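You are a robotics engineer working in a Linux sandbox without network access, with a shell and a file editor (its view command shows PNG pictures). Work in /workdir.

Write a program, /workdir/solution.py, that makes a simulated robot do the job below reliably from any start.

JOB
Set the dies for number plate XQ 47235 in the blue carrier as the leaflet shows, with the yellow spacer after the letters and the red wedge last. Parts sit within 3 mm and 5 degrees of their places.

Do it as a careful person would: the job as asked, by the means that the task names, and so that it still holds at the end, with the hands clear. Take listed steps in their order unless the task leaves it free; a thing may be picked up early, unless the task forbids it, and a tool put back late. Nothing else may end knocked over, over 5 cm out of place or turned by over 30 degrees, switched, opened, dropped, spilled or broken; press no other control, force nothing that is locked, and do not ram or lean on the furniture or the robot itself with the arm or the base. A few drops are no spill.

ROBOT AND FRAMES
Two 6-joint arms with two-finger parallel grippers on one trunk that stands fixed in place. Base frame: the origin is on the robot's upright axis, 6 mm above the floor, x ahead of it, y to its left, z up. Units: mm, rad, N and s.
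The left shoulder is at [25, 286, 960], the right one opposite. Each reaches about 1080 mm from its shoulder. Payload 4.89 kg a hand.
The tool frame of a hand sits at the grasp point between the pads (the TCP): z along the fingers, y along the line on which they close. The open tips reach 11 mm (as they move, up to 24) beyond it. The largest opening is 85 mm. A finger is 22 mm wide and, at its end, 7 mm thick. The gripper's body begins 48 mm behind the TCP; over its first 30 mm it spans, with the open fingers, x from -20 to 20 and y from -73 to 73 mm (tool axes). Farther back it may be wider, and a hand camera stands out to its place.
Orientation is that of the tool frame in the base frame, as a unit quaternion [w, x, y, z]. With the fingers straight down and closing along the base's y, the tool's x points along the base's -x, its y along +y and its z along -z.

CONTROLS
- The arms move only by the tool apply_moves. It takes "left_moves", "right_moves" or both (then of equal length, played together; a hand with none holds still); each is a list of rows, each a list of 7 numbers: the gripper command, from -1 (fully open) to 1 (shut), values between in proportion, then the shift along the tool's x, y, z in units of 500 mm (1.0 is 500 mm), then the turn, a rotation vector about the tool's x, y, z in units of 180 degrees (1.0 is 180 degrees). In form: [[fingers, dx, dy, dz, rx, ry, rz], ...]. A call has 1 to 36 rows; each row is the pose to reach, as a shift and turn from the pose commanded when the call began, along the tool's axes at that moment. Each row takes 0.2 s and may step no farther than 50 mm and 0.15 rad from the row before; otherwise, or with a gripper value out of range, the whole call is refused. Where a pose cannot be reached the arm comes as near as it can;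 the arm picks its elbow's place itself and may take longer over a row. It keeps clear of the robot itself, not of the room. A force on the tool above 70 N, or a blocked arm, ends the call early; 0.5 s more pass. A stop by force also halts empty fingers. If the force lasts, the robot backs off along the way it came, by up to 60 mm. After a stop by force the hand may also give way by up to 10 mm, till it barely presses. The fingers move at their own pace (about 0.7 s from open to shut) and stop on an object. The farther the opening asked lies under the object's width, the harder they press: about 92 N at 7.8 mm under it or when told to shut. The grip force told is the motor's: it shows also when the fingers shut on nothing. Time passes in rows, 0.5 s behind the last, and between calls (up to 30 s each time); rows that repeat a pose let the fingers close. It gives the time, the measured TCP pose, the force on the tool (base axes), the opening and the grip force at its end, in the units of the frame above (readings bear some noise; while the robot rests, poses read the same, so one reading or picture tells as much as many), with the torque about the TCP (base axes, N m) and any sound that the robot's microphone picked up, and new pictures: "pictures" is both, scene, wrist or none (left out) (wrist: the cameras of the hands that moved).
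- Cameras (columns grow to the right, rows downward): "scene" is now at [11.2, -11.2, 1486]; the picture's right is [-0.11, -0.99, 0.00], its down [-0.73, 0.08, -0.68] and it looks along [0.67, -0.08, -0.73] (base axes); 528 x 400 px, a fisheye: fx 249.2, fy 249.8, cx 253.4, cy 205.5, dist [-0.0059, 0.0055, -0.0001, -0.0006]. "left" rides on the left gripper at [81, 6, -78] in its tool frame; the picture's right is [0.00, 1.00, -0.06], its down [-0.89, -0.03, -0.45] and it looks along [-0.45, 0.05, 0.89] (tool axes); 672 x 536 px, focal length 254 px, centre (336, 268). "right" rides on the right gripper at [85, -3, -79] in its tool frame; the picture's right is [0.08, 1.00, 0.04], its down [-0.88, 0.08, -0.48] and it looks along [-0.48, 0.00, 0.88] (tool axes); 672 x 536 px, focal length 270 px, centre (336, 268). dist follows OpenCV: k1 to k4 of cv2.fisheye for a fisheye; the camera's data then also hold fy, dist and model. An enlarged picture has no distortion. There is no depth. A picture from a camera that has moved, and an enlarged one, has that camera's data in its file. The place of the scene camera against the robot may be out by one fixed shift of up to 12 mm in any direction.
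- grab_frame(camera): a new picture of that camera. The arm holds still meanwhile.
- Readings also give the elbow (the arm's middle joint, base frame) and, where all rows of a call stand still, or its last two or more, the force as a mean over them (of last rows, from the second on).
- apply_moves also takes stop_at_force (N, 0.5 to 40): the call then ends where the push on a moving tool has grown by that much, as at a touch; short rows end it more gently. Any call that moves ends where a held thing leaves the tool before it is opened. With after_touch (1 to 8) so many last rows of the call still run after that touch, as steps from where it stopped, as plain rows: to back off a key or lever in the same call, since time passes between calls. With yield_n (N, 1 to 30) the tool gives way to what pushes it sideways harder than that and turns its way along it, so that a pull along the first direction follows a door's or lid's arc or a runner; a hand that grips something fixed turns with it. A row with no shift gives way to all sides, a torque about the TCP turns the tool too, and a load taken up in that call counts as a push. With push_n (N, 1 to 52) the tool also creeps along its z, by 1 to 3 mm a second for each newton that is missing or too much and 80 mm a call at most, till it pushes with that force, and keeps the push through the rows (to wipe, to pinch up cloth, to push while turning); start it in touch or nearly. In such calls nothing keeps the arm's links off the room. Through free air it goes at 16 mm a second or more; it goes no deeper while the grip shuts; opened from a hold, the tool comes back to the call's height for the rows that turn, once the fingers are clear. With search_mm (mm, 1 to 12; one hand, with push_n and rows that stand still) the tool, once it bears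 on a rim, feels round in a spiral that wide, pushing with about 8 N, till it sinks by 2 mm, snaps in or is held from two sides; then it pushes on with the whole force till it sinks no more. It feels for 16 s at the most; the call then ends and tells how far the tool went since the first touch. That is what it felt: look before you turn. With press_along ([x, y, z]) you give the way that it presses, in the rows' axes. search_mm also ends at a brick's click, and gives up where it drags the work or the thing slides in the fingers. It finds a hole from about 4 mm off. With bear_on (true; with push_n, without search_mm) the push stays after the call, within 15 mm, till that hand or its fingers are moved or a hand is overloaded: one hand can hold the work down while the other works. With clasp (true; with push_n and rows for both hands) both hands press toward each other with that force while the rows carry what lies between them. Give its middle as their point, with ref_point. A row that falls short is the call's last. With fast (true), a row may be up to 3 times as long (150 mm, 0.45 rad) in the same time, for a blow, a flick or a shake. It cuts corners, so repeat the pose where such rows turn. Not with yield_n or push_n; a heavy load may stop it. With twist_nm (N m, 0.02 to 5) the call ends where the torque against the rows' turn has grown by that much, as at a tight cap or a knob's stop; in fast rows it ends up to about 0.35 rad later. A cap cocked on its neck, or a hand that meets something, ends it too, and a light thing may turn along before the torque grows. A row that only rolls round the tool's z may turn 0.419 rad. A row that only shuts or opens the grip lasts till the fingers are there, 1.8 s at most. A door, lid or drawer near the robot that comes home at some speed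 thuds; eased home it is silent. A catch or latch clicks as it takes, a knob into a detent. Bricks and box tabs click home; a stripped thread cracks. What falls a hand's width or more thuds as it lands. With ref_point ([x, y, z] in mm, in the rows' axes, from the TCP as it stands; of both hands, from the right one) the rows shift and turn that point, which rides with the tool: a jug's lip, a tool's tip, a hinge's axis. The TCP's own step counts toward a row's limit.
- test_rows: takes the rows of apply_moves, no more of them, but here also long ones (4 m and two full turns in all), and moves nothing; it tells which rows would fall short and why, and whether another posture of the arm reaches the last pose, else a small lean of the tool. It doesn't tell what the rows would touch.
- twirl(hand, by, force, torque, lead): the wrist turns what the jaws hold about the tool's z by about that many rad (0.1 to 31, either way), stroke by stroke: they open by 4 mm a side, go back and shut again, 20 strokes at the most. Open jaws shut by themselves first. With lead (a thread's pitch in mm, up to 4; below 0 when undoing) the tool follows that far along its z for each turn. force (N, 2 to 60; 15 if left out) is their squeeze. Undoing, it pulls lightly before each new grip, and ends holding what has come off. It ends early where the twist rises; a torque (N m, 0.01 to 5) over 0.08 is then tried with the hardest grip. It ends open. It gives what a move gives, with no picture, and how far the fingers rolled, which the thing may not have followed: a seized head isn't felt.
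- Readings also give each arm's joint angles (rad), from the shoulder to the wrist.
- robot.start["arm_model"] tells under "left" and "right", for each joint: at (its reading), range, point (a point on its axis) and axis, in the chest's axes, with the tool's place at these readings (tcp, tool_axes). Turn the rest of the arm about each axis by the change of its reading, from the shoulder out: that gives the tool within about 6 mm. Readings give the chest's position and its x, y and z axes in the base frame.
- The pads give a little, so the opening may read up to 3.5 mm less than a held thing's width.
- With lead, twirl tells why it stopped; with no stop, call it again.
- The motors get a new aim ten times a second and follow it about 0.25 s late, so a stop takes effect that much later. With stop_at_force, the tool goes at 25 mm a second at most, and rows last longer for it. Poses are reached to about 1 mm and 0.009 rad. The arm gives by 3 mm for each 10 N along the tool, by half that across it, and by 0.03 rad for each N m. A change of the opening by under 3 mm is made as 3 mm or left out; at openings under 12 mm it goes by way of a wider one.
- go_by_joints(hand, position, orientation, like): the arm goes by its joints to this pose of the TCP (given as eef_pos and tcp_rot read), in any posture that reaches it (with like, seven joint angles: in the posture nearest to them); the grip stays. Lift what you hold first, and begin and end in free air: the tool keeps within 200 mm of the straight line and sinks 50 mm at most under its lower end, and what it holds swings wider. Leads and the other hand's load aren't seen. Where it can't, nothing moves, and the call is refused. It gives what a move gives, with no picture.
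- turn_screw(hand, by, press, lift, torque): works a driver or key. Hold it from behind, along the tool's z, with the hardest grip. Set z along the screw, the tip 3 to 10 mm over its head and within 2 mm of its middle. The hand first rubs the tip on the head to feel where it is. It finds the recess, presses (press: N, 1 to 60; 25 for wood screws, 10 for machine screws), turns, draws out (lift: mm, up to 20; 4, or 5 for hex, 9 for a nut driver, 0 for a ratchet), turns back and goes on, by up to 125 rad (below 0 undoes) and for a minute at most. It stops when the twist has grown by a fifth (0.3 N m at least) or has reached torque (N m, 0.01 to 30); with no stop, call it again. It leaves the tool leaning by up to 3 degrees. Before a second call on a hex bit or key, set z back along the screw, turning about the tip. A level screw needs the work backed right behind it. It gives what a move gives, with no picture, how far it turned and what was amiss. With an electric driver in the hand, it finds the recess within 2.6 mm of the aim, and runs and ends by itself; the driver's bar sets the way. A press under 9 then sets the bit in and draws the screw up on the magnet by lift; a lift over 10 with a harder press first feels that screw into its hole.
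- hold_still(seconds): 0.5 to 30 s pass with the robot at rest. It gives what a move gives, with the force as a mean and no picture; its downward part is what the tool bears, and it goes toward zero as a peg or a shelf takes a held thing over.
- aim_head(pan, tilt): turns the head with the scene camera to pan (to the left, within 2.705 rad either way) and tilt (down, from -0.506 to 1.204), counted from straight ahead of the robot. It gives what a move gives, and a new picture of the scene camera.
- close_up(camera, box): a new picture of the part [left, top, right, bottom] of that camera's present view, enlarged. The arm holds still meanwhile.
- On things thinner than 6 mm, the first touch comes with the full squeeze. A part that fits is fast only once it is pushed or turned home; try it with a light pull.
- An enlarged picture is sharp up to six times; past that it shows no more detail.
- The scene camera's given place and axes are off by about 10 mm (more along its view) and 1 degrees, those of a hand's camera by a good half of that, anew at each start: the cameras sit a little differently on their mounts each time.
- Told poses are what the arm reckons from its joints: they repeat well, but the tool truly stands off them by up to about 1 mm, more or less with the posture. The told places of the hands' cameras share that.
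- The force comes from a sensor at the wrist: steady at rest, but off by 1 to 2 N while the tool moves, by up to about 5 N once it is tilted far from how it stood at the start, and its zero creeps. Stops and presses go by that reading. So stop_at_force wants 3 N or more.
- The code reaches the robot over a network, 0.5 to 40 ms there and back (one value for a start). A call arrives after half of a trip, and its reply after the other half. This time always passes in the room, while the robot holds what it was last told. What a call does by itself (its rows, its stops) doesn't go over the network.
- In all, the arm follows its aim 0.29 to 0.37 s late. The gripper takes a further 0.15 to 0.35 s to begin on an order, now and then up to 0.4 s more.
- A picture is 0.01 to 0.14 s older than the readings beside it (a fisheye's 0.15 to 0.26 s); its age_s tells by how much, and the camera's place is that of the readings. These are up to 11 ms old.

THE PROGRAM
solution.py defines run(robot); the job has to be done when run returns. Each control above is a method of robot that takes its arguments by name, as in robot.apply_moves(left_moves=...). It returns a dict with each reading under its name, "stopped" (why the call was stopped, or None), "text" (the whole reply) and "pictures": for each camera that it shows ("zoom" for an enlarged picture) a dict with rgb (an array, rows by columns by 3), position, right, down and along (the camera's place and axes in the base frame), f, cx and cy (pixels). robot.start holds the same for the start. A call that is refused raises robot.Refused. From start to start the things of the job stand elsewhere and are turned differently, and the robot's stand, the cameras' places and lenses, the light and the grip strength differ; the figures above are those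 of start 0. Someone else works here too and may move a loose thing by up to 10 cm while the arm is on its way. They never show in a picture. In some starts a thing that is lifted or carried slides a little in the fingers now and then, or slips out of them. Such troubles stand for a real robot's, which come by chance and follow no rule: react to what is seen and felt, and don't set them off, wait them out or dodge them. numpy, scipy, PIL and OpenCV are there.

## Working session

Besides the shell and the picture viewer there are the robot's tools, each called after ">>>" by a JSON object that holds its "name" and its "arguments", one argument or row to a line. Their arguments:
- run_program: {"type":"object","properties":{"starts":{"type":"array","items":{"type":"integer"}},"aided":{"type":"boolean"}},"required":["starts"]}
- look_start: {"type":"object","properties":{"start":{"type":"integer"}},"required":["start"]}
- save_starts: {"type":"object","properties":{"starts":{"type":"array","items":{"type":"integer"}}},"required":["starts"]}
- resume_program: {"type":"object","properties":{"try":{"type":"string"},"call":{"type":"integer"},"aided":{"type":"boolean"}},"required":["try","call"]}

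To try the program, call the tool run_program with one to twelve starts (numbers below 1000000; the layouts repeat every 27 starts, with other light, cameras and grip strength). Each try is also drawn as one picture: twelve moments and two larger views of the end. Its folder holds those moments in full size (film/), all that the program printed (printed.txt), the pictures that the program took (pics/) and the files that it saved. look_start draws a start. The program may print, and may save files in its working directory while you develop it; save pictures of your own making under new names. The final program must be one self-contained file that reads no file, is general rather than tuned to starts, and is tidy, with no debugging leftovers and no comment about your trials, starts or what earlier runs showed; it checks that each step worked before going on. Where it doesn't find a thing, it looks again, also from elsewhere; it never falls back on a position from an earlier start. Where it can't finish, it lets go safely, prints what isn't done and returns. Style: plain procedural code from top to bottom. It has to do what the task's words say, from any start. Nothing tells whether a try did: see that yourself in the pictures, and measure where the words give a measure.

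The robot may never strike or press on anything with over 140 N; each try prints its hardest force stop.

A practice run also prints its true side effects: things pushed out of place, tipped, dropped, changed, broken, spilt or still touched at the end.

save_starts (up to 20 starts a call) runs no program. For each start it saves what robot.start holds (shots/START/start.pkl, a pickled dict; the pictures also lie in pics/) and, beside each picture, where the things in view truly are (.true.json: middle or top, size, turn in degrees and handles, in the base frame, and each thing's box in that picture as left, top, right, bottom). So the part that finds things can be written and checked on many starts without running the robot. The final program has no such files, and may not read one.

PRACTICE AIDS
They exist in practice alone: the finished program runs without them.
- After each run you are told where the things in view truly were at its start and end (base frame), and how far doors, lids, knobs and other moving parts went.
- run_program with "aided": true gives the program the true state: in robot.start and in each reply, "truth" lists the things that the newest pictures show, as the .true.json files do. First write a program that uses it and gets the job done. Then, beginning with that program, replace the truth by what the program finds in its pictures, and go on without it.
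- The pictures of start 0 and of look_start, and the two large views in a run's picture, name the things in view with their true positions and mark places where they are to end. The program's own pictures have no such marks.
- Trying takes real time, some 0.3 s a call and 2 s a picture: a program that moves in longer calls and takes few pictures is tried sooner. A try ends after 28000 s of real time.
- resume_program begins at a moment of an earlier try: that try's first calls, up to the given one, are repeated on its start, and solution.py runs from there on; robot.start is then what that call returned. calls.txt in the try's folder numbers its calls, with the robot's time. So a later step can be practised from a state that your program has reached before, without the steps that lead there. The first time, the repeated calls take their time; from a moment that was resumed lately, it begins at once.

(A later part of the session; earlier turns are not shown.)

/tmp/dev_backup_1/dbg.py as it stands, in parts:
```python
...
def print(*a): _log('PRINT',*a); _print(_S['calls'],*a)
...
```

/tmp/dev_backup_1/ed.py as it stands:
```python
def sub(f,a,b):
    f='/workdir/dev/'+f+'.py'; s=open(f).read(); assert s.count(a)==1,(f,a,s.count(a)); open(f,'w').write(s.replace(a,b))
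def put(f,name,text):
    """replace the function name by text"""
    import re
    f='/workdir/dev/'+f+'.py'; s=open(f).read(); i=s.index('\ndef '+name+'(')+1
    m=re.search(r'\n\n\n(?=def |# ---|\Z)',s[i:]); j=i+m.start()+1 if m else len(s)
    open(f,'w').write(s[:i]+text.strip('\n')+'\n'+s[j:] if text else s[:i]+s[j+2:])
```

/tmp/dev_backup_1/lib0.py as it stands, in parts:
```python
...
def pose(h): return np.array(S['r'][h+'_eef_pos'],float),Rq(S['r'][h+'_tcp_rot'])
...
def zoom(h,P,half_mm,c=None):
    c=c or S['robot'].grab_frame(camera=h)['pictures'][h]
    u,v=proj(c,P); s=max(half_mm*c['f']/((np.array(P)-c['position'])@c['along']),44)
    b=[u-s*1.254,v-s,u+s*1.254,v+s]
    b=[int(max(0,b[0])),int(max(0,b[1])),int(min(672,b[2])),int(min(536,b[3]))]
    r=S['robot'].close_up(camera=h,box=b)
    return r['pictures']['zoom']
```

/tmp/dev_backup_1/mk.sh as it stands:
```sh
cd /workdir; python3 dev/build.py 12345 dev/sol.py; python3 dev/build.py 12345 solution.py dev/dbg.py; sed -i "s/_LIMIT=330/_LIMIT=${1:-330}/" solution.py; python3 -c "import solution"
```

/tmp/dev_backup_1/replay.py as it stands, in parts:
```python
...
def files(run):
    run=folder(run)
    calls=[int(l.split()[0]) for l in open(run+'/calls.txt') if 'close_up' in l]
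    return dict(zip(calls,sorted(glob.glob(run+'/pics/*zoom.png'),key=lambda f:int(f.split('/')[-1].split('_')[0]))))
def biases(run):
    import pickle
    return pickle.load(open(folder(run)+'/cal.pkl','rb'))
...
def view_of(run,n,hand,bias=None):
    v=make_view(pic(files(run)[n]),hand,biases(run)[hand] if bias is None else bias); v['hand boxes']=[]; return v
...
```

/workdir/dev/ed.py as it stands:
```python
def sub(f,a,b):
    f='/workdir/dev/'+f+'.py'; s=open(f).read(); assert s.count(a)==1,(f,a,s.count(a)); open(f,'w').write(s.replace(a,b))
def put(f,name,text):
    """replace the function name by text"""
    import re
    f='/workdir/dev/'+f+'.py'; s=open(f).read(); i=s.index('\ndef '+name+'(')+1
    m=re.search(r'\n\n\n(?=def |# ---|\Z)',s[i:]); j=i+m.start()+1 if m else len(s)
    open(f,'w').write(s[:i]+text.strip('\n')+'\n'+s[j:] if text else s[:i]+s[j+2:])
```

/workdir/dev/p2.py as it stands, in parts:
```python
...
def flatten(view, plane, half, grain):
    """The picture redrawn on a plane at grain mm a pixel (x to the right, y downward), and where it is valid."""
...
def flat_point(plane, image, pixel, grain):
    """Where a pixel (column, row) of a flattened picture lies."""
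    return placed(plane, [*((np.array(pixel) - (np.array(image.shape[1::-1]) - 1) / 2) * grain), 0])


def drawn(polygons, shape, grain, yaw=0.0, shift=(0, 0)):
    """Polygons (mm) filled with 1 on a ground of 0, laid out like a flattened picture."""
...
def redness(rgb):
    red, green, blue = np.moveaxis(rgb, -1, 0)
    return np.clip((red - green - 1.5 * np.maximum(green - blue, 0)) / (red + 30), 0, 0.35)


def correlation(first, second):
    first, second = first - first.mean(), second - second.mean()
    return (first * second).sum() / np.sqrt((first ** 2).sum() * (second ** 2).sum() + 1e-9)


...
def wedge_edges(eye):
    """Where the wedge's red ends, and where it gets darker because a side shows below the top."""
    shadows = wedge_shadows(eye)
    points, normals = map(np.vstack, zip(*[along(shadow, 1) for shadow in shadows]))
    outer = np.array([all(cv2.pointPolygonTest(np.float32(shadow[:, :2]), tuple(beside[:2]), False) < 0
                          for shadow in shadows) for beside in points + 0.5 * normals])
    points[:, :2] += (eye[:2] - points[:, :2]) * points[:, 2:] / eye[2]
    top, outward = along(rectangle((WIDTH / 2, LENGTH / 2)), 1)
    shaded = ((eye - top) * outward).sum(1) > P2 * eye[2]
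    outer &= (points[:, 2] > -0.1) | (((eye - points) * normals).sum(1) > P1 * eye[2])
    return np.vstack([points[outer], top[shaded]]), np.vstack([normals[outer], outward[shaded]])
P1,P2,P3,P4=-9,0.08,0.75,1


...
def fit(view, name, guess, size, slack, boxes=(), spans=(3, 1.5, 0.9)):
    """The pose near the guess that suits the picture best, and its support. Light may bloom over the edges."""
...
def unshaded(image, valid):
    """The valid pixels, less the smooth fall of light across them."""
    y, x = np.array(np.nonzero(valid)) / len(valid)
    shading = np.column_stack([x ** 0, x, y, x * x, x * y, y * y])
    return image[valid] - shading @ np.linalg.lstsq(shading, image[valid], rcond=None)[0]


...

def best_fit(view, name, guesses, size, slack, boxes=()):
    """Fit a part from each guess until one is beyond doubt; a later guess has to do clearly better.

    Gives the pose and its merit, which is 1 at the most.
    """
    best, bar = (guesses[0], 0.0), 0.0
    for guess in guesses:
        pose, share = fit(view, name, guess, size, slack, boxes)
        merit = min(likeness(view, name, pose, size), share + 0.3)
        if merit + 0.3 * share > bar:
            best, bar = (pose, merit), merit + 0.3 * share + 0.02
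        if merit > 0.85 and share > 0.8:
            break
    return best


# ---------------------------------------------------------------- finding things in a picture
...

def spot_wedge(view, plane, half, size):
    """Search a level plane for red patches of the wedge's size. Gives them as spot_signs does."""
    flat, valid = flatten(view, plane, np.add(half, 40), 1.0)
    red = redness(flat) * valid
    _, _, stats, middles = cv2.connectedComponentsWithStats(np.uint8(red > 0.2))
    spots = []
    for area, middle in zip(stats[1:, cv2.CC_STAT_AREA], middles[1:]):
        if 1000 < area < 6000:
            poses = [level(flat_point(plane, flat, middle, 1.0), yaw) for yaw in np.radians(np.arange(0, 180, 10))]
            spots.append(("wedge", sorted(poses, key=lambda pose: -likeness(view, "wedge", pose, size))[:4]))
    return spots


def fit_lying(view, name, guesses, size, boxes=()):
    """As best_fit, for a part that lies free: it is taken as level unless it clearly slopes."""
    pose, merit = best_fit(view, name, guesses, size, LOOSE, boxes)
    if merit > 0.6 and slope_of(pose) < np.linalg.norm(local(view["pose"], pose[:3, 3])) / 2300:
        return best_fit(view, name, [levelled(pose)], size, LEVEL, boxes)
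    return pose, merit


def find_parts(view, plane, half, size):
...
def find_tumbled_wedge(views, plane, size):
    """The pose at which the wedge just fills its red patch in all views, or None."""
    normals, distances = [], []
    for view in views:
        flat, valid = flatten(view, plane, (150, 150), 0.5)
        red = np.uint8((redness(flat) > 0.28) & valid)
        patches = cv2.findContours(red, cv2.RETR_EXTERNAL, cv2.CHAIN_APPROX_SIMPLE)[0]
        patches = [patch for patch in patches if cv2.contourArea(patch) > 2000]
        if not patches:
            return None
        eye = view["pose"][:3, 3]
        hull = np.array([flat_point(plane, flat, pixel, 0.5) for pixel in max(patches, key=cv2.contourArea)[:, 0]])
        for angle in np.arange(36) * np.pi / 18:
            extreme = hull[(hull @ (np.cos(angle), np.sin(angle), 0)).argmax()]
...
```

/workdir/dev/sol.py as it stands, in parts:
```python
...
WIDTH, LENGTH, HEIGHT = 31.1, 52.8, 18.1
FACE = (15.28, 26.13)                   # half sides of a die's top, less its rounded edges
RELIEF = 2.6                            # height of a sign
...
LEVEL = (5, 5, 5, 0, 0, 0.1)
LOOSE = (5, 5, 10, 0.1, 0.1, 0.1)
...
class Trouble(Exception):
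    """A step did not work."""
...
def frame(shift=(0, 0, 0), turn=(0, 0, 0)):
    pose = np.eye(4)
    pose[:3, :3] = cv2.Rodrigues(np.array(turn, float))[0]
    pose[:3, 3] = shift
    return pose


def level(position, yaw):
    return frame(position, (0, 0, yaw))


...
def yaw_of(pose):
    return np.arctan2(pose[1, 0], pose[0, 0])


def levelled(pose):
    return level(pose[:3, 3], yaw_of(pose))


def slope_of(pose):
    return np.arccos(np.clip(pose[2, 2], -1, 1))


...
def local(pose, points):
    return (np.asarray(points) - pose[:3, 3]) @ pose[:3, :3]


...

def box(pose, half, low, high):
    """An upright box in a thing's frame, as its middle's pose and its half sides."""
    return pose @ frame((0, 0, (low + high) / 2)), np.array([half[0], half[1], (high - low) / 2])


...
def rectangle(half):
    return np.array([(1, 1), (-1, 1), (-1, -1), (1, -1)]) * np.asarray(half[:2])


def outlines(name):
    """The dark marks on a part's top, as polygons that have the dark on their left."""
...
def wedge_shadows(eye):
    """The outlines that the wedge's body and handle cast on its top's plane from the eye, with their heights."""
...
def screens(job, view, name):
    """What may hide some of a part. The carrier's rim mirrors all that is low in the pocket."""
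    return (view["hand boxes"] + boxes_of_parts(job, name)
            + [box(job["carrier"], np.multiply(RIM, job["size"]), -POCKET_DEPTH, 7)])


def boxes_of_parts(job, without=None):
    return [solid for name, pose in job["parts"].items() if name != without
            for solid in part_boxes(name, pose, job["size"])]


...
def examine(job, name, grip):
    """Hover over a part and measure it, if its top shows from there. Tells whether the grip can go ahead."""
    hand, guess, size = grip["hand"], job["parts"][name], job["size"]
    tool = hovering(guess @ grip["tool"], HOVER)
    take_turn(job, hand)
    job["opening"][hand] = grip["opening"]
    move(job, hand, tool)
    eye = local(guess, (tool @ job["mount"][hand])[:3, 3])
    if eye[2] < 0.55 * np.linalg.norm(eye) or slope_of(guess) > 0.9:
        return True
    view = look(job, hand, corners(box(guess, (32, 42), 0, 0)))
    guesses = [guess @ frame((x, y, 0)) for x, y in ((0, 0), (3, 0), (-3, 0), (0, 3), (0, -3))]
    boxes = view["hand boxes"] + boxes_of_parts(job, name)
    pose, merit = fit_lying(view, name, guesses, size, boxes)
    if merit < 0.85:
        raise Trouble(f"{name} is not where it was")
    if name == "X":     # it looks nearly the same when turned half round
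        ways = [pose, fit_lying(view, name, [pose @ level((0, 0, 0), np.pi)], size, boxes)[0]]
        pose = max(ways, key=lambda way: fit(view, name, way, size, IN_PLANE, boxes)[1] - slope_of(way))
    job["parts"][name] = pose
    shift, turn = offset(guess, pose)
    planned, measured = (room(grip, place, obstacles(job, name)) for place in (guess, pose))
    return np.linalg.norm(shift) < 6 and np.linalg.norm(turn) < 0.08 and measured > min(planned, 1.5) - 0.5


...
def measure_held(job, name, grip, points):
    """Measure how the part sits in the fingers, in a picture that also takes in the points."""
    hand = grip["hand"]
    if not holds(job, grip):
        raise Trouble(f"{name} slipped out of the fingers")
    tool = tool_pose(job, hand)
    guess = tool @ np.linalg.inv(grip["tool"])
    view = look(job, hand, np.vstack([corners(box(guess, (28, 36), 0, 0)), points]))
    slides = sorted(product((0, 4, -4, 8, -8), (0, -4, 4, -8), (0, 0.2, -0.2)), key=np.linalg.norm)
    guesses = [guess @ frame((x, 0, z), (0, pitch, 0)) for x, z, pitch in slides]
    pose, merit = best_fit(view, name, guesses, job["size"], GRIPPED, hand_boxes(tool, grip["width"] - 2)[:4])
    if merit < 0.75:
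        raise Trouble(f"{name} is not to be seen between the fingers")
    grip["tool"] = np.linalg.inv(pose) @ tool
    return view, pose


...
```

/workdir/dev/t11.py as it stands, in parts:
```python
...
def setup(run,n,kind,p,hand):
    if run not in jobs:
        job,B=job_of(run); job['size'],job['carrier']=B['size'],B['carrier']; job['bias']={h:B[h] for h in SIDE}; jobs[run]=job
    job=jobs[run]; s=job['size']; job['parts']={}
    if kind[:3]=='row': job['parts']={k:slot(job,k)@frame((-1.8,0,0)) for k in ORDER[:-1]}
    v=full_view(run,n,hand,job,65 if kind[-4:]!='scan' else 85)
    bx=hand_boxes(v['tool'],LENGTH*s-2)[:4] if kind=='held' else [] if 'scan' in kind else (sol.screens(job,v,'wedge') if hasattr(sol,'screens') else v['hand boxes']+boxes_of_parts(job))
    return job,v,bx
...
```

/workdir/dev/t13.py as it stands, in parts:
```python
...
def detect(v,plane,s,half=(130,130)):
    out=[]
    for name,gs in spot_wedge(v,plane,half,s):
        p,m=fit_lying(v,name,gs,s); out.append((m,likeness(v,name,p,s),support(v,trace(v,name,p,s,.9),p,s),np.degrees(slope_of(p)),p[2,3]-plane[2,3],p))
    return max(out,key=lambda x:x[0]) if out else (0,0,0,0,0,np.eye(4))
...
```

```bash
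cd /workdir/dev && cat > /tmp/col.py <<'EOF'
from t11 import *
seen={}
for e in D:
    if e[2]!='pan-scan' or e[1]>40: continue
    job,v,bx=setup(*e); s=job['size']; p=e[3]
    f,ok=flatten(v,p,(13,24),1); px=f[ok]; o=np.argsort(px.sum(1)); top=np.median(px[o[len(o)//2:]],0); dark=np.median(px[o[:len(o)//20]],0)
    f,ok=flatten(v,job['carrier']@frame((0,30,-25)),(560,260),4); x,y=np.meshgrid(np.arange(-140,141)*4,np.arange(-65,66)*4); m=ok&(abs(x)>430)&(abs(y)<150)
    w=f[m] if m.sum()>50 else np.zeros((1,3)); h=lambda c:(c[...,1]-c[...,2])/(c[...,0]-c[...,1]+1e-3); sat=lambda c:(c[...,0]-c[...,1])/(c[...,0]+30)
    print(e[0],e[1],'top',top,'h%.2f s%.2f'%(h(top),sat(top)),'dark',dark,'wood',np.median(w,0),'h%.2f s%.2f..%.2f'%(h(np.median(w,0)),sat(np.median(w,0)),np.percentile(sat(w),97)))
EOF
PYTHONPATH=. python3 /tmp/col.py | sed 's/\. / /g; s/\.\]/]/g'; head -70 ../runs/017_start2/calls.txt | tail -3;  tail -3 ../runs/017_start2/calls.txt | cut -c1-150; ls ../runs/017_start2/pics | wc -l;  grep -c close_up ../runs/017_start2/calls.txt
```

```text
68 125.7 s apply_moves
69 129.0 s apply_moves
70 130.5 s apply_moves
616 1304.2 s close_up
617 1305.3 s apply_moves
618 1308.4 s apply_moves
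178
138Traceback (most recent call last):
  File "/tmp/col.py", line 1, in <module>
    from t11 import *
  File "/workdir/dev/t11.py", line 2, in <module>
    from t4 import *
  File "/workdir/dev/t4.py", line 2, in <module>
    from replay import *
  File "/workdir/dev/replay.py", line 2, in <module>
    from sol import *
  File "/workdir/dev/sol.py", line 12, in <module>
    import cv2
ModuleNotFoundError: No module named 'cv2'
```

```bash
cd /workdir/dev && PYTHONPATH=$PYTHONPATH:. python3 /tmp/col.py | sed 's/\. / /g; s/\.\]/]/g' | awk 'NR%1==0' | cut -c1-120; tail -2 ../runs/017_start2/log.txt | cut -c1-100; ls ../runs/017_start2/pics | grep -c zoom
```

```text
018_10 35 top [228.63 143.39 113.61] h0.35 s0.33 dark [112.97  10.09   0.78] wood [202.22 186.52 155.26] h1.99 s0.07..0.
018_10 37 top [237.46 146.24 114.7 ] h0.35 s0.34 dark [134.47  27.36   9.87] wood [209.71 194.38 162.59] h2.07 s0.06..0.
018_14 30 top [208.43 111.42 104.66] h0.07 s0.41 dark [98.51 11.76  0.46] wood [216.09 179.72 156.08] h0.65 s0.15..0.18
018_14 32 top [219.36  88.62  73.24] h0.12 s0.52 dark [110.43  15.68   2.11] wood [223.82 190.83 173.55] h0.52 s0.13..0.
018_5 30 top [223.42 100.87 102.12] h-0.01 s0.48 dark [141.53  16.48  23.62] wood [202.96 160.23 136.2 ] h0.56 s0.18..0.
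018_5 32 top [222.24  88.01  90.5 ] h-0.02 s0.53 dark [134.87   7.96  15.04] wood [208.22 170.82 149.11] h0.58 s0.16..0.
018_6 35 top [240.2  135.72 117.2 ] h0.18 s0.39 dark [117.11  14.3    6.19] wood [254.24 253.51 202.93] h69.59 s0.00..0.
018_6 37 top [212.38  78.56  62.42] h0.12 s0.55 dark [121.11  13.85   5.19] wood [252.75 243.08 193.53] h5.12 s0.03..0.0
018_8 32 top [243.71 149.29 145.35] h0.04 s0.34 dark [158.66   9.62  16.46] wood [195.98 178.96 127.67] h3.01 s0.08..0.0
018_8 35 top [254.66 103.05 102.8 ] h0.00 s0.53 dark [169.13   2.67  10.24] wood [243.91 212.44 156.43] h1.78 s0.11..0.2
018_9 30 top [253.94 109.95  83.3 ] h0.19 s0.51 dark [163.51  15.53   0.94] wood [204.18 173.85 113.57] h1.99 s0.13..0.1
018_9 32 top [253.85  83.82  54.22] h0.17 s0.60 dark [176.42  17.64   1.17] wood [229.55 200.38 138.4 ] h2.13 s0.11..0.1
020_11 30 top [216.05  93.81 117.94] h-0.20 s0.50 dark [81.53  5.09 19.93] wood [169.04 143.48  98.95] h1.74 s0.13..0.16
020_11 32 top [224.08  78.07 105.35] h-0.19 s0.57 dark [112.19  10.39  29.55] wood [193.05 167.24 121.47] h1.77 s0.12..0
020_12 30 top [253.42 107.15  83.01] h0.17 s0.52 dark [131.38   6.53   0.49] wood [216.16 155.27  97.53] h0.95 s0.25..0.
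020_12 32 top [253.38  78.21  51.86] h0.15 s0.62 dark [150.63   9.45   0.67] wood [237.89 178.58 124.5 ] h0.91 s0.22..0.
020_13 35 top [223.14 131.15 159.03] h-0.30 s0.36 dark [85.62  0.26 18.31] wood [0 0 0] h0.00 s0.00..0.00
020_13 37 top [228.39  87.94 121.94] h-0.24 s0.54 dark [105.86   1.1   23.8 ] wood [214.35 195.8  195.8 ] h0.00 s0.08..0
020_16 32 top [202.33 115.61 114.22] h0.02 s0.37 dark [84.15  0.81  2.27] wood [197.73 192.46 131.33] h11.60 s0.02..0.06
020_16 35 top [196.01  71.85  72.41] h-0.00 s0.55 dark [95.5   2.48  5.12] wood [0 0 0] h0.00 s0.00..0.00
020_17 32 top [233.33 152.21 129.14] h0.28 s0.31 dark [110.45  14.36   0.61] wood [199.89 166.02 122.16] h1.30 s0.15..0.
020_17 35 top [241.81 119.08  88.35] h0.25 s0.45 dark [141.66  19.6    1.84] wood [0 0 0] h0.00 s0.00..0.00
020_18 35 top [254.15 125.38 115.88] h0.07 s0.45 dark [133.04   8.89   1.33] wood [253.09 233.79 156.37] h4.01 s0.07..0.
020_18 37 top [254.18 115.5  104.96] h0.08 s0.49 dark [149.79  18.92   8.46] wood [254.63 246.96 172.62] h9.69 s0.03..0.
020_19 30 top [219.88  99.48  92.61] h0.06 s0.48 dark [106.6    3.22   4.28] wood [150.25 139.69  90.59] h4.65 s0.06..0.
020_19 32 top [219.77  62.48  57.47] h0.03 s0.63 dark [100.04   2.28   4.12] wood [149.99 142.57  98.13] h5.98 s0.04..0.
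020_27 30 top [219.48  62.64  67.02] h-0.03 s0.63 dark [118.63  17.69  21.2 ] wood [164.37 149.82 102.48] h3.25 s0.07..0
020_29 32 top [254.44 107.72  79.87] h0.19 s0.52 dark [184.14  23.75   6.44] wood [254.42 214.31 176.01] h0.95 s0.14..0.
020_29 35 top [224.34  99.32  80.17] h0.15 s0.49 dark [103.38   4.48   0.04] wood [225.34 183.64 144.51] h0.94 s0.16..0.
020_4 35 top [250   104.59  90.32] h0.10 s0.52 dark [140.97   1.8    0.49] wood [207.18 173.66 161.21] h0.37 s0.14..0.16
020_4 37 top [233.13  63    43.71] h0.11 s0.65 dark [121.35  11.5    1.67] wood [192.54 161.95 149.87] h0.40 s0.14..0.18
024_12 30 top [253.35 107.6   82.87] h0.17 s0.51 dark [134.35   7.34   0.67] wood [215.3  154.17  96.6 ] h0.94 s0.25..0.
024_12 32 top [253.39  77.21  50.85] h0.15 s0.62 dark [151.93  10.26   0.57] wood [237.11 177.75 124.15] h0.90 s0.22..0.
024_15 35 top [203.25 109.31  72.72] h0.39 s0.40 dark [110.89   7.58   0.3 ] wood [0 0 0] h0.00 s0.00..0.00
024_15 37 top [239.01 113.13  71.56] h0.33 s0.47 dark [113.51   8.65   0.34] wood [237.47 212.37 130.87] h3.25 s0.09..0.
024_17 32 top [233.52 155.85 132.32] h0.30 s0.29 dark [117.07  14.97   0.6 ] wood [199.4  165.38 121.08] h1.30 s0.15..0.
024_17 35 top [242.37 119.72  88.89] h0.25 s0.45 dark [140    18.79   1.36] wood [0 0 0] h0.00 s0.00..0.00
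024_28 31 top [203.36  68.36  73.63] h-0.04 s0.58 dark [126    19.81  25.71] wood [184.44 171.2  114.37] h4.29 s0.06..0.
024_30 30 top [229.46 121.54 113.55] h0.07 s0.42 dark [87.64  4.62  7.22] wood [213.16 162.15 126.33] h0.70 s0.21..0.25
024_30 33 top [229.45  84.8   82.02] h0.02 s0.56 dark [88.29  3.6   6.33] wood [214.21 177.11 150.5 ] h0.72 s0.15..0.18
024_30 35 top [203.35  75.31  73.5 ] h0.01 s0.55 dark [105.07   4.8    8.05] wood [221.98 183.32 153.7 ] h0.77 s0.15..0.
024_31 35 top [242.75 145.18 141.44] h0.04 s0.36 dark [115.88   4.81  20.49] wood [252.22 241.3  184.97] h5.16 s0.04..0.
024_31 37 top [248.63 108.93 114.47] h-0.04 s0.50 dark [143.93  30.91  41.41] wood [254.23 250.2  193.4 ] h14.09 s0.01..
024_32 30 top [224.83 130.36 110.02] h0.22 s0.37 dark [121.32  25.45   8.69] wood [234.82 198.08 167.21] h0.84 s0.14..0.
024_32 32 top [228.05 123.61 104.68] h0.18 s0.40 dark [128.51  21.76   3.36] wood [242.88 219.22 199.18] h0.85 s0.09..0.
024_33 35 top [254.61 123.49  95.73] h0.21 s0.46 dark [150.74   5.93   0.53] wood [0 0 0] h0.00 s0.00..0.00
024_33 37 top [253.78  62.99  38.39] h0.13 s0.67 dark [157.27   4.29   0.45] wood [254.47 245.53 174.25] h7.97 s0.03..0.
024_34 30 top [209.47  71.09  66.77] h0.03 s0.58 dark [102.08   8.06   6.56] wood [212.62 182.85 135.64] h1.59 s0.12..0.
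024_35 32 top [207.62 125.61 106.14] h0.24 s0.35 dark [109.08  15.64   1.44] wood [202.09 174   139.97] h1.21 s0.12..0.1
024_35 35 top [225.42  95.24  64.15] h0.24 s0.51 dark [117.21  17.23   0.02] wood [249.8  221.17 185.54] h1.24 s0.10..0.
024_36 30 top [227.67 102.79 109.45] h-0.05 s0.48 dark [138.22  17.15  24.21] wood [206.67 189   142.15] h2.65 s0.07..0.
024_36 32 top [253.57  88.53  97.33] h-0.05 s0.58 dark [156.55  22.5   30.21] wood [0 0 0] h0.00 s0.00..0.00
024_37 35 top [250.26 136.71 121.87] h0.13 s0.41 dark [166.49   3.89   9.4 ] wood [246.1  231.44 160.95] h4.81 s0.05..0.
024_37 37 top [239.19 110.49  99.7 ] h0.08 s0.48 dark [175.22  20.9   22.69] wood [234.97 222.11 156.03] h5.14 s0.05..0.

401 PRINT real 808 s
176
```

```bash
cd /workdir && cat > /tmp/e.py <<'EOF'
from ed import *
s=open('/workdir/dev/p2.py').read()
s=s.replace("P1,P2,P3,P4=-9,0.08,0.75,1\n","").replace("> P2 * eye[2]","> 0.08 * eye[2]").replace("P3 *","0.75 *")
s=s.replace("    outer &= (points[:, 2] > -0.1) | (((eye - points) * normals).sum(1) > P1 * eye[2])\n","")
open('/workdir/dev/p2.py','w').write(s)
put('p2','redness','''
def is_red(rgb):
    red, green, blue = np.moveaxis(rgb, -1, 0)
    return red - green - 0.75 * np.maximum(green - blue, 0) > 40
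''')
sub('p2','(redness(flat) > 0.28) & valid','is_red(flat) & valid')
put('p2','spot_wedge','''
def spot_wedge(view, plane, half, size):
    """Search a level plane for red patches of the wedge's size. Gives them as spot_signs does."""
    flat, valid = flatten(view, plane, np.add(half, 80), 1.0)
    red = np.uint8(is_red(flat) & valid)
    _, _, stats, middles = cv2.connectedComponentsWithStats(red)
    spots = []
    for area, middle in zip(stats[1:, cv2.CC_STAT_AREA], middles[1:]):
        if 1000 < area < 7000:
            patch, guesses = cv2.getRectSubPix(np.float32(red), (161, 161), tuple(middle)), []
            centre = level(flat_point(plane, flat, middle, 1.0), yaw_of(plane))
            for yaw in np.radians(np.arange(0, 180, 5)):
                eye = local(centre @ level((0, 0, 0), yaw), view["pose"][:3, 3]) / size
                shape = np.maximum(*[drawn([cast[:, :2] * size], (121, 121), 1.0, yaw) for cast in wedge_shadows(eye)])
                scores = cv2.matchTemplate(patch - 0.5, shape, cv2.TM_CCORR)
                _, score, _, pixel = cv2.minMaxLoc(scores)
                guesses.append((-score, yaw, level(flat_point(centre, scores, pixel, 1.0), yaw_of(plane) + yaw)))
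            spots.append(("wedge", [guess[2] for guess in sorted(guesses)[:4]]))
    return spots
''')
put('p2','likeness','''
def wedge_likeness(view, pose, size):
    """The body's sides do not count: they may be dark, or hidden by a neighbour."""
    flat, valid = flatten(view, pose, (45, 55), 0.7)
    casts = rectangle((WIDTH / 2, LENGTH / 2)), *wedge_shadows(local(pose, view["pose"][:3, 3]) / size)
    top, body, handle = (drawn([cast[:, :2] * size], valid.shape, 0.7) for cast in casts)
    shape, red = np.maximum(top, handle), flat[..., 0] - flat[..., 1]
    full = 0.75 * np.median(red[shape > 0.5])
    valid &= (cv2.dilate(body + handle, np.ones((15, 15))) > 0) & (body < shape + 0.1)
    return correlation(np.clip(red, 0, full)[valid], shape[valid]) if valid.sum() > 3000 else 0.0


def likeness(view, name, pose, size):
    """The correlation of the picture with what the part would look like at this pose."""
    if name == "wedge":
        return wedge_likeness(view, pose, size)
    eye = local(pose, view["pose"][:3, 3])
    flat, valid = flatten(view, pose, np.multiply(FACE, size) - 1, 0.5)
    heights = [0] if name == "spacer" else [0, RELIEF * size / 2, RELIEF * size]
    marks = [loop * size for loop in outlines(name)]
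    dark = np.max([drawn(marks, valid.shape, 0.5, shift=-eye[:2] / eye[2] * h) for h in heights], axis=0)
    seen, dark = (cv2.GaussianBlur(image, (0, 0), 1.2) for image in (flat[..., 1], dark))
    return correlation(unshaded(seen, valid), -unshaded(dark, valid)) if valid.mean() > 0.8 else 0.0
''')
EOF
PYTHONPATH=dev python3 /tmp/e.py && bash dev/mk.sh 600 && cd dev && python3 - <<'EOF'
s=open('replay.py').read()
s=s.replace("""    return dict(zip(calls,sorted(glob.glob(run+'/pics/*zoom.png'),key=lambda f:int(f.split('/')[-1].split('_')[0]))))""","""    pics=sorted(glob.glob(run+'/pics/*zoom.png'),key=lambda f:int(f.split('/')[-1].split('_')[0]))
    if '/017_' in run: return dict(zip([c-217 for c in calls][::-1],pics[::-1]))
    return dict(zip(calls,pics))""")
open('replay.py','w').write(s)
EOF
grep -o "view#[0-9]*" ../runs/017_start2/log.txt | tail -4 | tr '\n' ' '; grep close_up ../runs/017_start2/calls.txt | tail -4
(python3 t13.py real syn > /tmp/o2 2>&1 &  python3 t13.py up; wait; cat /tmp/o2)
```

```text
view#380 view#396 view#398 view#398 596 1253.0 s close_up
598 1256.8 s close_up
614 1300.9 s close_up
616 1304.2 s close_up
('018_10', 37, 'pan-scan') [ 0.96  0.96  0.98  0.   -6.31]
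('018_10', 263, 'pan-scan') [ 0.94  0.94  0.75 13.92  3.73]
('018_10', 265, 'pan-scan') [ 0.96  0.96  0.95  0.   -5.59]
('018_14', 32, 'pan-scan') [0.99 0.99 0.99 0.   5.41]
('018_5', 30, 'pan-scan') [ 0.99  0.99  1.    0.   -0.08]
('018_5', 32, 'pan-scan') [ 0.98  0.98  0.95  0.   -5.02]
('018_6', 228, 'pan-scan') [ 0.99  0.99  1.    0.   -0.02]
('018_8', 32, 'pan-scan') [ 0.97  0.97  0.86 10.68 -0.12]
('020_12', 226, 'row-scan') [0.92 0.92 1.   0.   4.07]
('020_17', 295, 'row-scan') [0.94 0.94 1.   0.   5.78]
('020_17', 297, 'row-scan') [0.92 0.92 0.88 0.   7.01]
('020_29', 32, 'pan-scan') [  0.87   0.87   1.    11.6  -19.29]
('020_29', 35, 'pan-scan') [ 0.96  0.96  0.99  0.   -9.64]
('020_29', 199, 'pan-scan') [0.99 0.99 1.   0.   0.48]
('024_17', 246, 'row-scan') [0.93 0.93 1.   0.   5.39]
('024_17', 252, 'row-scan') [ 0.99  0.99  0.81  0.   11.56]
('024_17', 274, 'row-scan') [0.92 0.92 1.   0.   5.61]
('024_17', 278, 'row-scan') [0.96 0.96 0.86 0.   8.92]
('024_17', 280, 'row-scan') [ 0.92  0.92  0.65 10.53  8.74]
('024_17', 294, 'row-scan') [0.9  0.9  0.87 0.   6.31]
('024_17', 306, 'row-scan') [0.93 0.93 0.75 0.   6.02]
('024_17', 308, 'row-scan') [ 0.9   0.9   0.75 17.12  5.8 ]
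('024_17', 314, 'row-scan') [0.93 0.93 1.   0.   4.73]
('024_17', 320, 'row-scan') [ 0.92  0.92  0.65 16.81  3.87]
('024_17', 336, 'row-scan') [0.92 0.92 1.   0.   4.05]
('024_17', 338, 'row-scan') [0.9  0.9  0.86 0.   5.22]
('024_17', 342, 'row-scan') [0.98 0.98 0.81 0.   9.1 ]
('024_17', 363, 'row-scan') [0.92 0.92 1.   0.   5.44]
('024_17', 365, 'row-scan') [0.92 0.92 0.89 0.   8.4 ]
('024_17', 369, 'row-scan') [ 0.9   0.9   0.64 12.34  3.9 ]
('024_17', 373, 'row-scan') [0.92 0.92 1.   0.   5.52]
('024_30', 245, 'pan-scan') [ 0.96  0.96  1.    0.   -6.4 ]
('024_30', 359, 'pan-scan') [ 0.96  0.96  1.    0.   -7.54]
('024_32', 249, 'row-scan') [ 0.98  0.98  1.    0.   11.01]
('024_33', 35, 'pan-scan') [ 0.99  0.99  1.    0.   -0.47]
('024_36', 172, 'pan-scan') [ 0.82  0.82  0.79  0.   -0.33]
('024_36', 176, 'pan-scan') [0.83 0.83 0.67 0.   1.62]
pan-scan 95 [0.82 0.9  0.95 0.97 1.  ] [0.82 0.9  0.95 0.97 1.  ] [0.67 0.71 0.77 0.99 1.  ] [ 0.    0.    0.    0.   13.92] [-32.43 -17.91  -8.01  -2.39  10.5 ]
row-scan 70 [0.9  0.9  0.91 0.94 0.99] [0.9  0.9  0.91 0.94 0.99] [0.64 0.66 0.76 0.89 1.  ] [ 0.    0.    0.    0.   17.12] [ 3.87  3.96  4.39  7.74 14.06]
Traceback (most recent call last):
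  File "/workdir/dev/t13.py", line 25, in <module>
    r=detect(view_of(17,int(m[1]),'right',B['right']),P(m[2]),s); print(m[1],np.array(r[:5]))
             ~~~~~~~^^^^^^^^^^^^^^^^^^^^^^^^^^^^^^^^^
  File "/workdir/dev/replay.py", line 21, in view_of
    v=make_view(pic(files(run)[n]),hand,biases(run)[hand] if bias is None else bias); v['hand boxes']=[]; return v
                    ~~~~~~~~~~^^^
KeyError: 58
```

```bash
cd /workdir && sed -i 's/c-217/c-218/' dev/replay.py && cat > /tmp/e.py <<'EOF'
from ed import *
put('p2','fit_lying','''
def fit_lying(view, name, guesses, size, boxes=()):
    """As best_fit, for a part that lies free: it is taken as level unless it clearly slopes."""
    pose, merit = best_fit(view, name, guesses, size, LOOSE, boxes)
    flat, flat_merit = best_fit(view, name, [levelled(guess) for guess in (pose, *guesses)], size, LEVEL, boxes)
    slight = slope_of(pose) < np.linalg.norm(local(view["pose"], pose[:3, 3])) / 2300
    return (flat, flat_merit) if slight or flat_merit > merit else (pose, merit)
''')
EOF
PYTHONPATH=dev python3 /tmp/e.py && bash dev/mk.sh 600 && cd dev && (python3 t13.py real syn > /tmp/o2 2>&1 &  python3 t13.py up | awk '{ if ($0 !~ / 0\. /) print}'; wait; cat /tmp/o2)
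```

```text
58 [ 0.86  0.86  0.61  9.6  25.57]
60 [0.79 0.79 0.51 0.   5.1 ]
62 [ 0.85  0.85  0.62  9.31 10.67]
64 [0.75 0.81 0.46 0.   8.86]
337 [ 0.87  0.88  0.59 10.96 27.03]
339 [ 0.8   0.8   0.51  8.99 10.15]
341 [ 0.8   0.85  0.5   0.   13.13]
343 [ 0.88  0.88  0.64  0.   25.8 ]
356 [ 0.8   0.8   0.66  9.57 23.56]
358 [ 0.82  0.82  0.57 29.5  26.83]
360 [ 0.92  0.92  0.62 15.4  15.58]
362 [ 0.85  0.85  0.68 13.78 15.4 ]
374 [ 0.81  0.81  0.7   9.62 23.51]
376 [ 0.81  0.82  0.55 30.5  26.73]
378 [ 0.92  0.92  0.62 15.04 14.38]
380 [ 0.85  0.85  0.65 13.93 15.03]
396 [ 0.98  0.98  1.    0.   -0.2 ]
up accepted 24 merit [0.94 0.96 1.  ] like [0.94 0.96 1.  ] share [0.99 1.   1.  ]
lean accepted 24 merit [0.95 0.97 0.99] like [0.95 0.97 0.99] share [0.73 0.98 1.  ]
side accepted 3 merit [0.7 0.8 0.9] like [0.7  0.81 0.91] share [0.43 0.56 0.73]
[[ 0.89  0.91  0.6  19.72  5.77]
 [ 0.9   0.9   0.73 18.15 11.7 ]
 [ 0.9   0.9   0.62 15.92  1.93]]
end accepted 0 merit [0.49 0.71 0.83] like [0.5  0.72 0.85] share [0.22 0.43 0.67]
[]
down accepted 24 merit [0.87 0.99 1.  ] like [0.92 0.99 1.  ] share [0.58 1.   1.  ]
[[ 0.99  0.99  1.    0.   10.64]
 [ 0.95  0.95  0.89  0.   12.44]
 [ 0.99  0.99  1.    0.    6.49]
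 [ 0.99  0.99  1.    0.   11.33]
 [ 0.99  0.99  1.    0.   10.6 ]
 [ 0.92  0.92  0.66  0.   11.76]]
118 accepted 4 merit [0.7  0.8  0.96] like [0.71 0.84 0.96] share [0.33 0.52 0.73]
[[ 0.89  0.89  0.63  9.33 17.46]
 [ 0.93  0.93  0.63 13.49  4.86]
 [ 0.87  0.87  0.73 11.53  7.7 ]
 [ 0.96  0.96  0.68 22.47  6.54]]
end115 accepted 3 merit [0.55 0.71 0.98] like [0.59 0.76 0.98] share [0.25 0.45 0.8 ]
[[ 0.88  0.88  0.58  0.    7.42]
 [ 0.88  0.89  0.59  0.    4.39]
 [ 0.98  0.98  0.8  19.85 21.13]]
```

```bash
cd /workdir && cat > /tmp/e.py <<'EOF'
from ed import *
put('p2','best_fit','''
def best_fit(view, name, guesses, size, slack, boxes=()):
    """Fit a part from each guess until one is beyond doubt; a later guess has to do clearly better.

    Gives the pose and its merit, which is 1 at the most. The wedge bears no sign, so its edges count for more.
    """
    best, bar = (guesses[0], 0.0), 0.0
    for guess in guesses:
        pose, share = fit(view, name, guess, size, slack, boxes)
        merit = min(likeness(view, name, pose, size), share + (0.15 if name == "wedge" else 0.3))
        if merit + 0.3 * share > bar:
            best, bar = (pose, merit), merit + 0.3 * share + 0.02
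        if merit > 0.85 and share > 0.9:
            break
    return best
''')
sub('p1','''def box(pose''','''def around(pose, step):
    """The pose and its four neighbours."""
    return [pose @ frame((x * step, y * step, 0)) for x, y in ((0, 0), (-1, 0), (1, 0), (0, -1), (0, 1))]


def box(pose''')
sub('p5','''    guesses = [guess @ frame((x, y, 0)) for x, y in ((0, 0), (3, 0), (-3, 0), (0, 3), (0, -3))]
    boxes = view["hand boxes"] + boxes_of_parts(job, name)
    pose, merit = fit_lying(view, name, guesses, size, boxes)
''','''    boxes = screens(job, view, name)
    pose, merit = fit_lying(view, name, around(guess, 3), size, boxes)
''')
sub('p5','''    if merit < 0.75:
        raise Trouble(f"{name} is not to be seen between''','''    if merit < 0.7:
        raise Trouble(f"{name} is not to be seen between''')
EOF
PYTHONPATH=dev python3 /tmp/e.py && bash dev/mk.sh 600 && cd dev && (python3 t13.py real syn > /tmp/o2 2>&1 &  python3 t13.py up | tail -12; python3 t11.py; wait; cat /tmp/o2)
```

```text
('024_17', 363, 'row-scan') [0.92 0.92 1.   0.   5.44]
('024_17', 373, 'row-scan') [0.92 0.92 1.   0.   5.52]
('024_28', 31, 'pan-scan') [ 0.98  0.98  0.94  0.   -1.27]
('024_30', 30, 'pan-scan') [0.86 0.97 0.71 0.   0.74]
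('024_30', 245, 'pan-scan') [ 0.96  0.96  1.    0.   -6.4 ]
('024_30', 359, 'pan-scan') [ 0.96  0.96  1.    0.   -7.54]
('024_32', 249, 'row-scan') [ 0.98  0.98  1.    0.   11.01]
('024_33', 35, 'pan-scan') [ 0.99  0.99  1.    0.   -0.47]
('024_36', 172, 'pan-scan') [ 0.82  0.82  0.79  0.   -0.33]
('024_36', 176, 'pan-scan') [0.82 0.83 0.67 0.   1.62]
pan-scan 95 [0.82 0.86 0.91 0.97 1.  ] [0.82 0.92 0.96 0.98 1.  ] [0.67 0.72 0.78 0.99 1.  ] [ 0.    0.    0.    0.   13.92] [-17.61 -10.28  -7.54  -2.39  10.5 ]
row-scan 70 [0.9  0.9  0.92 0.94 0.98] [0.9  0.9  0.92 0.94 0.99] [0.75 0.76 0.81 0.89 1.  ] [0. 0. 0. 0. 0.] [ 3.62  4.05  4.7   7.93 14.06]
held            n=28 dz -0.5+-0.8 rms [0.85 0.52 0.91 0.   1.23 0.32] max [1.7  1.42 2.01 0.01 2.37 0.56] share [0.6  0.7  0.74] like [0.94 0.95 0.96]
pan-examine     n=38 dz -0.3+-0.7 rms [0.72 0.56 0.77 0.19 0.33 0.34] max [2.31 1.61 2.16 0.47 0.7  0.99] share [0.78 0.87 0.96] like [0.98 0.99 1.  ]
pan-scan        n=95 dz -1.1+-3.5 rms [2.41 2.14 3.54 0.   0.   0.29] max [11.85  7.43  7.48  0.    0.    0.99] share [0.67 0.76 1.  ] like [0.82 0.96 0.98]
row-check_flat  n=11 dz -0.5+-0.5 rms [1.27 0.46 0.74 0.91 0.82 0.33] max [2.13 1.23 1.09 2.91 1.29 0.6 ] share [0.78 0.96 0.99] like [0.92 0.93 0.94]
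row-cross       n=16 dz -0.4+-1.1 rms [0.63 0.56 1.11 0.93 0.71 0.41] max [1.24 1.05 3.29 3.1  1.62 1.34] share [0.83 0.93 0.99] like [0.95 0.96 0.97]
row-examine     n=50 dz -0.0+-0.9 rms [0.85 0.48 0.87 1.03 1.35 0.38] max [2.87 1.3  2.26 5.75 3.74 1.48] share [0.74 0.89 0.98] like [0.91 0.94 0.99]
row-inspect     n=22 dz 0.7+-0.7 rms [0.98 0.71 1.02 0.   0.   0.48] max [1.7  1.94 2.07 0.   0.   1.24] share [0.98 0.98 1.  ] like [0.98 0.98 0.99]
row-scan        n=70 dz -4.5+-2.5 rms [1.67 2.05 5.32 0.   0.   0.33] max [4.24 5.78 8.84 0.   0.   0.73] share [0.76 0.81 0.89] like [0.9  0.92 0.95]
58 [ 0.75  0.85  0.68 12.26 25.99]
60 [0.66 0.79 0.51 0.   5.1 ]
62 [ 0.77  0.85  0.62  9.31 10.67]
64 [ 0.64  0.74  0.5   0.   -0.04]
337 [ 0.72  0.88  0.59 10.96 27.03]
339 [ 0.65  0.8   0.51  8.99 10.15]
341 [ 0.65  0.85  0.5   0.   13.13]
343 [ 0.73  0.88  0.64  0.   25.8 ]
356 [ 0.8   0.8   0.66  9.57 23.56]
358 [ 0.73  0.8   0.59  9.8  16.43]
360 [ 0.8   0.87  0.67 21.37 -1.62]
362 [ 0.83  0.85  0.68 13.78 15.4 ]
374 [ 0.81  0.81  0.7   9.62 23.51]
376 [ 0.66  0.78  0.51  0.   28.6 ]
378 [ 0.83  0.88  0.68 22.02 -1.15]
380 [ 0.8   0.85  0.65 13.93 15.03]
396 [ 0.98  0.98  1.    0.   -0.2 ]
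up accepted 24 merit [0.94 0.96 1.  ] like [0.94 0.96 1.  ] share [0.99 1.   1.  ]
lean accepted 24 merit [0.94 0.98 0.99] like [0.95 0.98 0.99] share [0.78 1.   1.  ]
side accepted 1 merit [0.58 0.72 0.88] like [0.7  0.8  0.91] share [0.44 0.59 0.73]
[[ 0.88  0.9   0.73 18.15 11.7 ]]
end accepted 0 merit [0.34 0.58 0.82] like [0.47 0.71 0.85] share [0.22 0.44 0.67]
[]
down accepted 22 merit [0.72 0.99 1.  ] like [0.86 0.99 1.  ] share [0.58 1.   1.  ]
[[ 0.99  0.99  1.    0.   10.64]
 [ 0.95  0.95  0.89  0.   12.44]
 [ 0.99  0.99  1.    0.    6.49]
 [ 0.99  0.99  1.    0.   11.33]
 [ 0.99  0.99  1.    0.   10.6 ]
 [ 0.98  0.98  0.98  0.   14.54]]
118 accepted 1 merit [0.54 0.68 0.87] like [0.71 0.8  0.96] share [0.33 0.53 0.73]
[[ 0.87  0.87  0.73 11.53  7.7 ]]
end115 accepted 1 merit [0.4  0.59 0.94] like [0.59 0.75 0.98] share [0.25 0.45 0.8 ]
[[ 0.94  0.98  0.8  19.85 21.13]]
```

```bash
cd /workdir/dev && cat > /tmp/tw.py <<'EOF'
from t13 import *
import time
B=biases('13_2'); s=B['size']
for ns,pl,truth in (((58,60,62,64),'<943 -115 756.8 y-91.5>','923 -90 753 70 118'),((337,339,341,343),'<923.0 -89.8 756.8 y-91.5>','935 -92 753 74 118'),((356,358,360,362),'<773.2 -254.4 756.8 y-91.5>','774 -255 755 90')):
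    t=time.time(); p=find_tumbled_wedge([view_of(17,n,'right',B['right']) for n in ns],P(pl),s); print(p is not None and d(p@frame((0,0,-1))),'|',truth,time.time()-t)
EOF
PYTHONPATH=$PYTHONPATH:. python3 /tmp/tw.py; python3 ev.py 020 018; grep -n "insert  wedge" -A14 ../runs/024_start17/log.txt | cut -c1-210 | head -50
```

```text
[923.69 -88.71 754.34] y68.3 s117.5 | 923 -90 753 70 118 0.4398207664489746
[935.26 -91.48 754.27] y74.5 s117.6 | 935 -92 753 74 118 0.41364383697509766
[ 773.75 -255.55  755.77] y70.4 s91.1 | 774 -255 755 90 0.4289231300354004
018_start10 flat: slope<0.0 merit>0.00 dz 0.0..0.0 | seat x -2.3..0.7 y -0.8..0.2 | carrier>0.90 F10 | moved: 
018_start14 flat: slope<0.0 merit>0.00 dz 0.0..0.0 | seat x -1.9..0.5 y -0.5..0.6 | carrier>0.98 F9 | moved: 
018_start5 flat: slope<0.0 merit>0.00 dz 0.0..0.0 | seat x -1.9..-0.0 y -0.5..0.5 | carrier>0.99 F8 | moved: 
018_start6 flat: slope<0.0 merit>0.00 dz 0.0..0.0 | seat x -1.7..2.0 y -0.2..0.6 | carrier>0.98 F7 | moved: 
018_start8 flat: slope<0.0 merit>0.00 dz 0.0..0.0 | seat x -1.9..0.0 y -0.4..0.5 | carrier>0.96 F9 | moved: 
018_start9 flat: slope<0.0 merit>0.00 dz 0.0..0.0 | seat x -1.4..0.5 y -0.4..0.8 | carrier>0.97 F10 | moved: 
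020_start11 flat: slope<1.2 merit>0.90 dz -1.1..0.1 | seat x -1.6..-0.2 y -0.3..0.5 | carrier>0.98 F5 | moved: 
020_start12 flat: slope<8.3 merit>0.77 dz -1.6..-0.7 | seat x -2.1..0.2 y -0.5..0.4 | carrier>0.98 F8 | moved: 
020_start13 flat: slope<1.5 merit>0.89 dz -2.4..-0.9 | seat x -2.0..0.4 y -0.4..0.7 | carrier>0.94 F5 | moved: 
020_start15 flat: slope<0.0 merit>0.00 dz 0.0..0.0 | seat x 0.0..0.0 y 0.0..0.0 | carrier>0.00 F0 | moved: 
020_start16 flat: slope<1.9 merit>0.89 dz -1.5..-0.9 | seat x -2.0..0.3 y -0.4..0.5 | carrier>0.97 F4 | moved: 
020_start17 flat: slope<4.6 merit>0.89 dz -0.9..0.3 | seat x -2.1..1.5 y -0.7..0.3 | carrier>0.93 F11 | moved: 
020_start18 flat: slope<0.4 merit>0.85 dz -1.8..-0.6 | seat x -1.9..0.2 y -0.5..0.6 | carrier>0.98 F6 | moved: 
020_start19 flat: slope<0.5 merit>0.89 dz -1.1..-0.0 | seat x -2.1..-0.2 y -0.5..0.5 | carrier>0.98 F3 | moved: 
020_start27 flat: slope<2.1 merit>0.91 dz -0.9..-0.2 | seat x -2.1..0.0 y -0.3..0.5 | carrier>0.95 F5 | moved: 
020_start29 flat: slope<1.2 merit>0.89 dz -1.2..-0.5 | seat x -1.9..-0.0 y -0.6..0.3 | carrier>0.95 F7 | moved: 
020_start4 flat: slope<0.9 merit>0.85 dz -1.5..-0.5 | seat x -2.1..0.2 y -0.7..0.5 | carrier>0.97 F12 | moved: 
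352:234 insert  wedge {left w55 m6.5 tilt-15.0 tcp[ 5.9  0.  12.5]}
353-235     TRUTH locking wedge [800.0, -121.0, 805.0] -94.0 1 [787.0, 823.0] 
354-236   best_fit -> (<800.0 -120.6 805.4 y85.7 s0.9> 0.88) wedge view#236 moved [-0.2  0.2  0.5]
355-236  measure_held  wedge {left w55 m6.5 tilt-15.8 tcp[ 6.3 -0.2 12. ]} -> (view#236 <800.0 -120.6 805.4 y85.7 s0.9>) {left w55 m6.5 tilt-15.8 tcp[ 6.3 -0.2 12. ]}
356-236  fit -> (<808.3 -21.9 761.6 y-94.2 s0.0> 0.99) carrier view#236 moved [0.5 0.6 0. ]
357-237     TRUTH locking wedge [798.0, -152.0, 805.0] -94.0 1 [786.0, 823.0] 
358-238      TRUTH locking wedge [798.0, -152.0, 774.0] -94.0 1 [756.0, 793.0] 
359-238  feel  left <799.3 -145.8 786.9 y-94.1 s164.2> -> 0.30 at <799.2 -146.0 787.1 y-94.1 s164.1> F[-0.2, -1.2, 0.1] w55.2/68 
360-239  feel  left <799.3 -145.8 776.9 y-94.1 s164.2> -> 8.92 at <799.1 -146.2 785.8 y-94.1 s164.0> F[-0.9, -0.4, 3.1] w55.2/67 stopped in row 10 (left hand): the force on the tool changed by as much as was as
361-240  set_fingers  left 63.33 -> None at <799.1 -146.2 785.7 y-94.1 s164.0> F[0.0, -0.8, 0.9] w64.0/0 
362-241  check_flat  left wedge
363-243   best_fit -> (<796.8 -151.3 777.6 y85.6 s1.1> 0.97) wedge view#243 moved [1.6 1.9 4.1]
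364-243 PRINT Trying again: wedge does not lie flat in its slot.
365-243 recover  wedge
366-243 search_part  wedge ([ 798.6 -153.   773.4])
--
387:261 insert  wedge {right w55 m6.5 tilt-0.0 tcp[ 0.   0.  10.4]}
388-262     TRUTH locking wedge [801.0, -121.0, 806.0] -94.0 1 [788.0, 824.0] 
389-263   best_fit -> (<800.2 -120.1 804.8 y86.0 s2.3> 0.83) wedge view#263 moved [-0.   0.5 -0.6]
390-263  measure_held  wedge {right w55 m6.5 tilt2.3 tcp[-0.4 -0.5 11. ]} -> (view#263 <800.2 -120.1 804.8 y86.0 s2.3>) {right w55 m6.5 tilt2.3 tcp[-0.4 -0.5 11. ]}
391-263  fit -> (<807.3 -21.4 761.6 y-94.3 s0.0> 0.98) carrier view#263 moved [-0.  -0.4  0. ]
392-264     TRUTH locking wedge [799.0, -152.0, 806.0] -94.0 1 [788.0, 825.0] 
393-265      TRUTH locking wedge [798.0, -153.0, 776.0] -94.0 1 [758.0, 794.0] 
394-265  feel  right <798.1 -152.0 785.9 y-94.4 s177.7> -> 0.47 at <798.3 -152.4 785.8 y-94.5 s177.7> F[-1.0, 0.0, 0.6] w55.6/68 
395-266      TRUTH locking wedge [798.0, -153.0, 774.0] -94.0 1 [755.0, 792.0] 
396-266  feel  right <798.1 -152.0 775.9 y-94.4 s177.7> -> 7.76 at <798.1 -152.2 783.7 y-94.5 s177.8> F[-0.2, 0.5, 2.4] w55.6/68 stopped in row 10 (right hand): the force on the tool changed by as much as was a
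397-267  set_fingers  right 63.33 -> None at <798.1 -152.2 783.7 y-94.5 s177.8> F[-0.5, 0.8, 1.1] w64.0/0 
398-268  check_flat  right wedge
399-270   best_fit -> (<798.9 -152.4 773.5 y85.9 s1.7> 0.90) wedge view#270 moved [ 0.2 -1.4  0. ]
400-270 = -> True 
401-270 inspect  right (X Q spacer 4 7 2 3 5 wedge)
--
515:351 insert  wedge {right w55 m6.5 tilt-8.0 tcp[-3.   0.  11.7]}
516-352     TRUTH locking wedge [799.0, -125.0, 804.0] 62.0 0 [786.0, 822.0] 
517-353     TRUTH locking wedge [800.0, -120.0, 803.0] 86.0 1 [785.0, 821.0] 
518-354   best_fit -> (<799.7 -119.7 802.4 y-94.1 s0.3> 0.85) wedge view#354 moved [-0.6 -0.6 -3.1]
519-354  measure_held  wedge {right w55 m6.5 tilt-7.7 tcp[-2.3  0.6 14.9]} -> (view#354 <799.7 -119.7 802.4 y-94.1 s0.3>) {right w55 m6.5 tilt-7.7 tcp[-2.3  0.6 14.9]}
520-354  fit -> (<807.2 -21.4 761.6 y-94.2 s0.0> 0.99) carrier view#354 moved [ 0.  -0.6  0. ]
521-355     TRUTH locking wedge [798.0, -152.0, 806.0] 86.0 1 [788.0, 824.0] 
522-356      TRUTH locking wedge [798.0, -152.0, 776.0] 86.0 1 [758.0, 794.0] 
523-356  feel  right <798.4 -149.2 789.8 y-94.2 s172.3> -> 0.38 at <798.1 -149.4 789.7 y-94.2 s172.4> F[-1.0, 1.4, 0.5] w55.2/70 
524-357      TRUTH locking wedge [798.0, -152.0, 773.0] 86.0 1 [755.0, 792.0] 
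525-357  feel  right <798.4 -149.2 779.8 y-94.2 s172.3> -> 7.41 at <798.2 -149.4 787.2 y-94.2 s172.4> F[-0.8, 1.1, 1.8] w55.2/70 stopped in row 10 (right hand): the force on the tool changed by as much as was a
526-358  set_fingers  right 63.33 -> None at <798.2 -149.4 787.2 y-94.2 s172.4> F[-1.1, 1.2, 1.1] w64.0/0 
527-359  check_flat  right wedge
528-361   best_fit -> (<797.0 -151.6 778.0 y-94.8 s5.8> 0.94) wedge view#361 moved [-0.7 -0.7  4.6]
529-361 PRINT Trying again: wedge does not lie flat in its slot.
```

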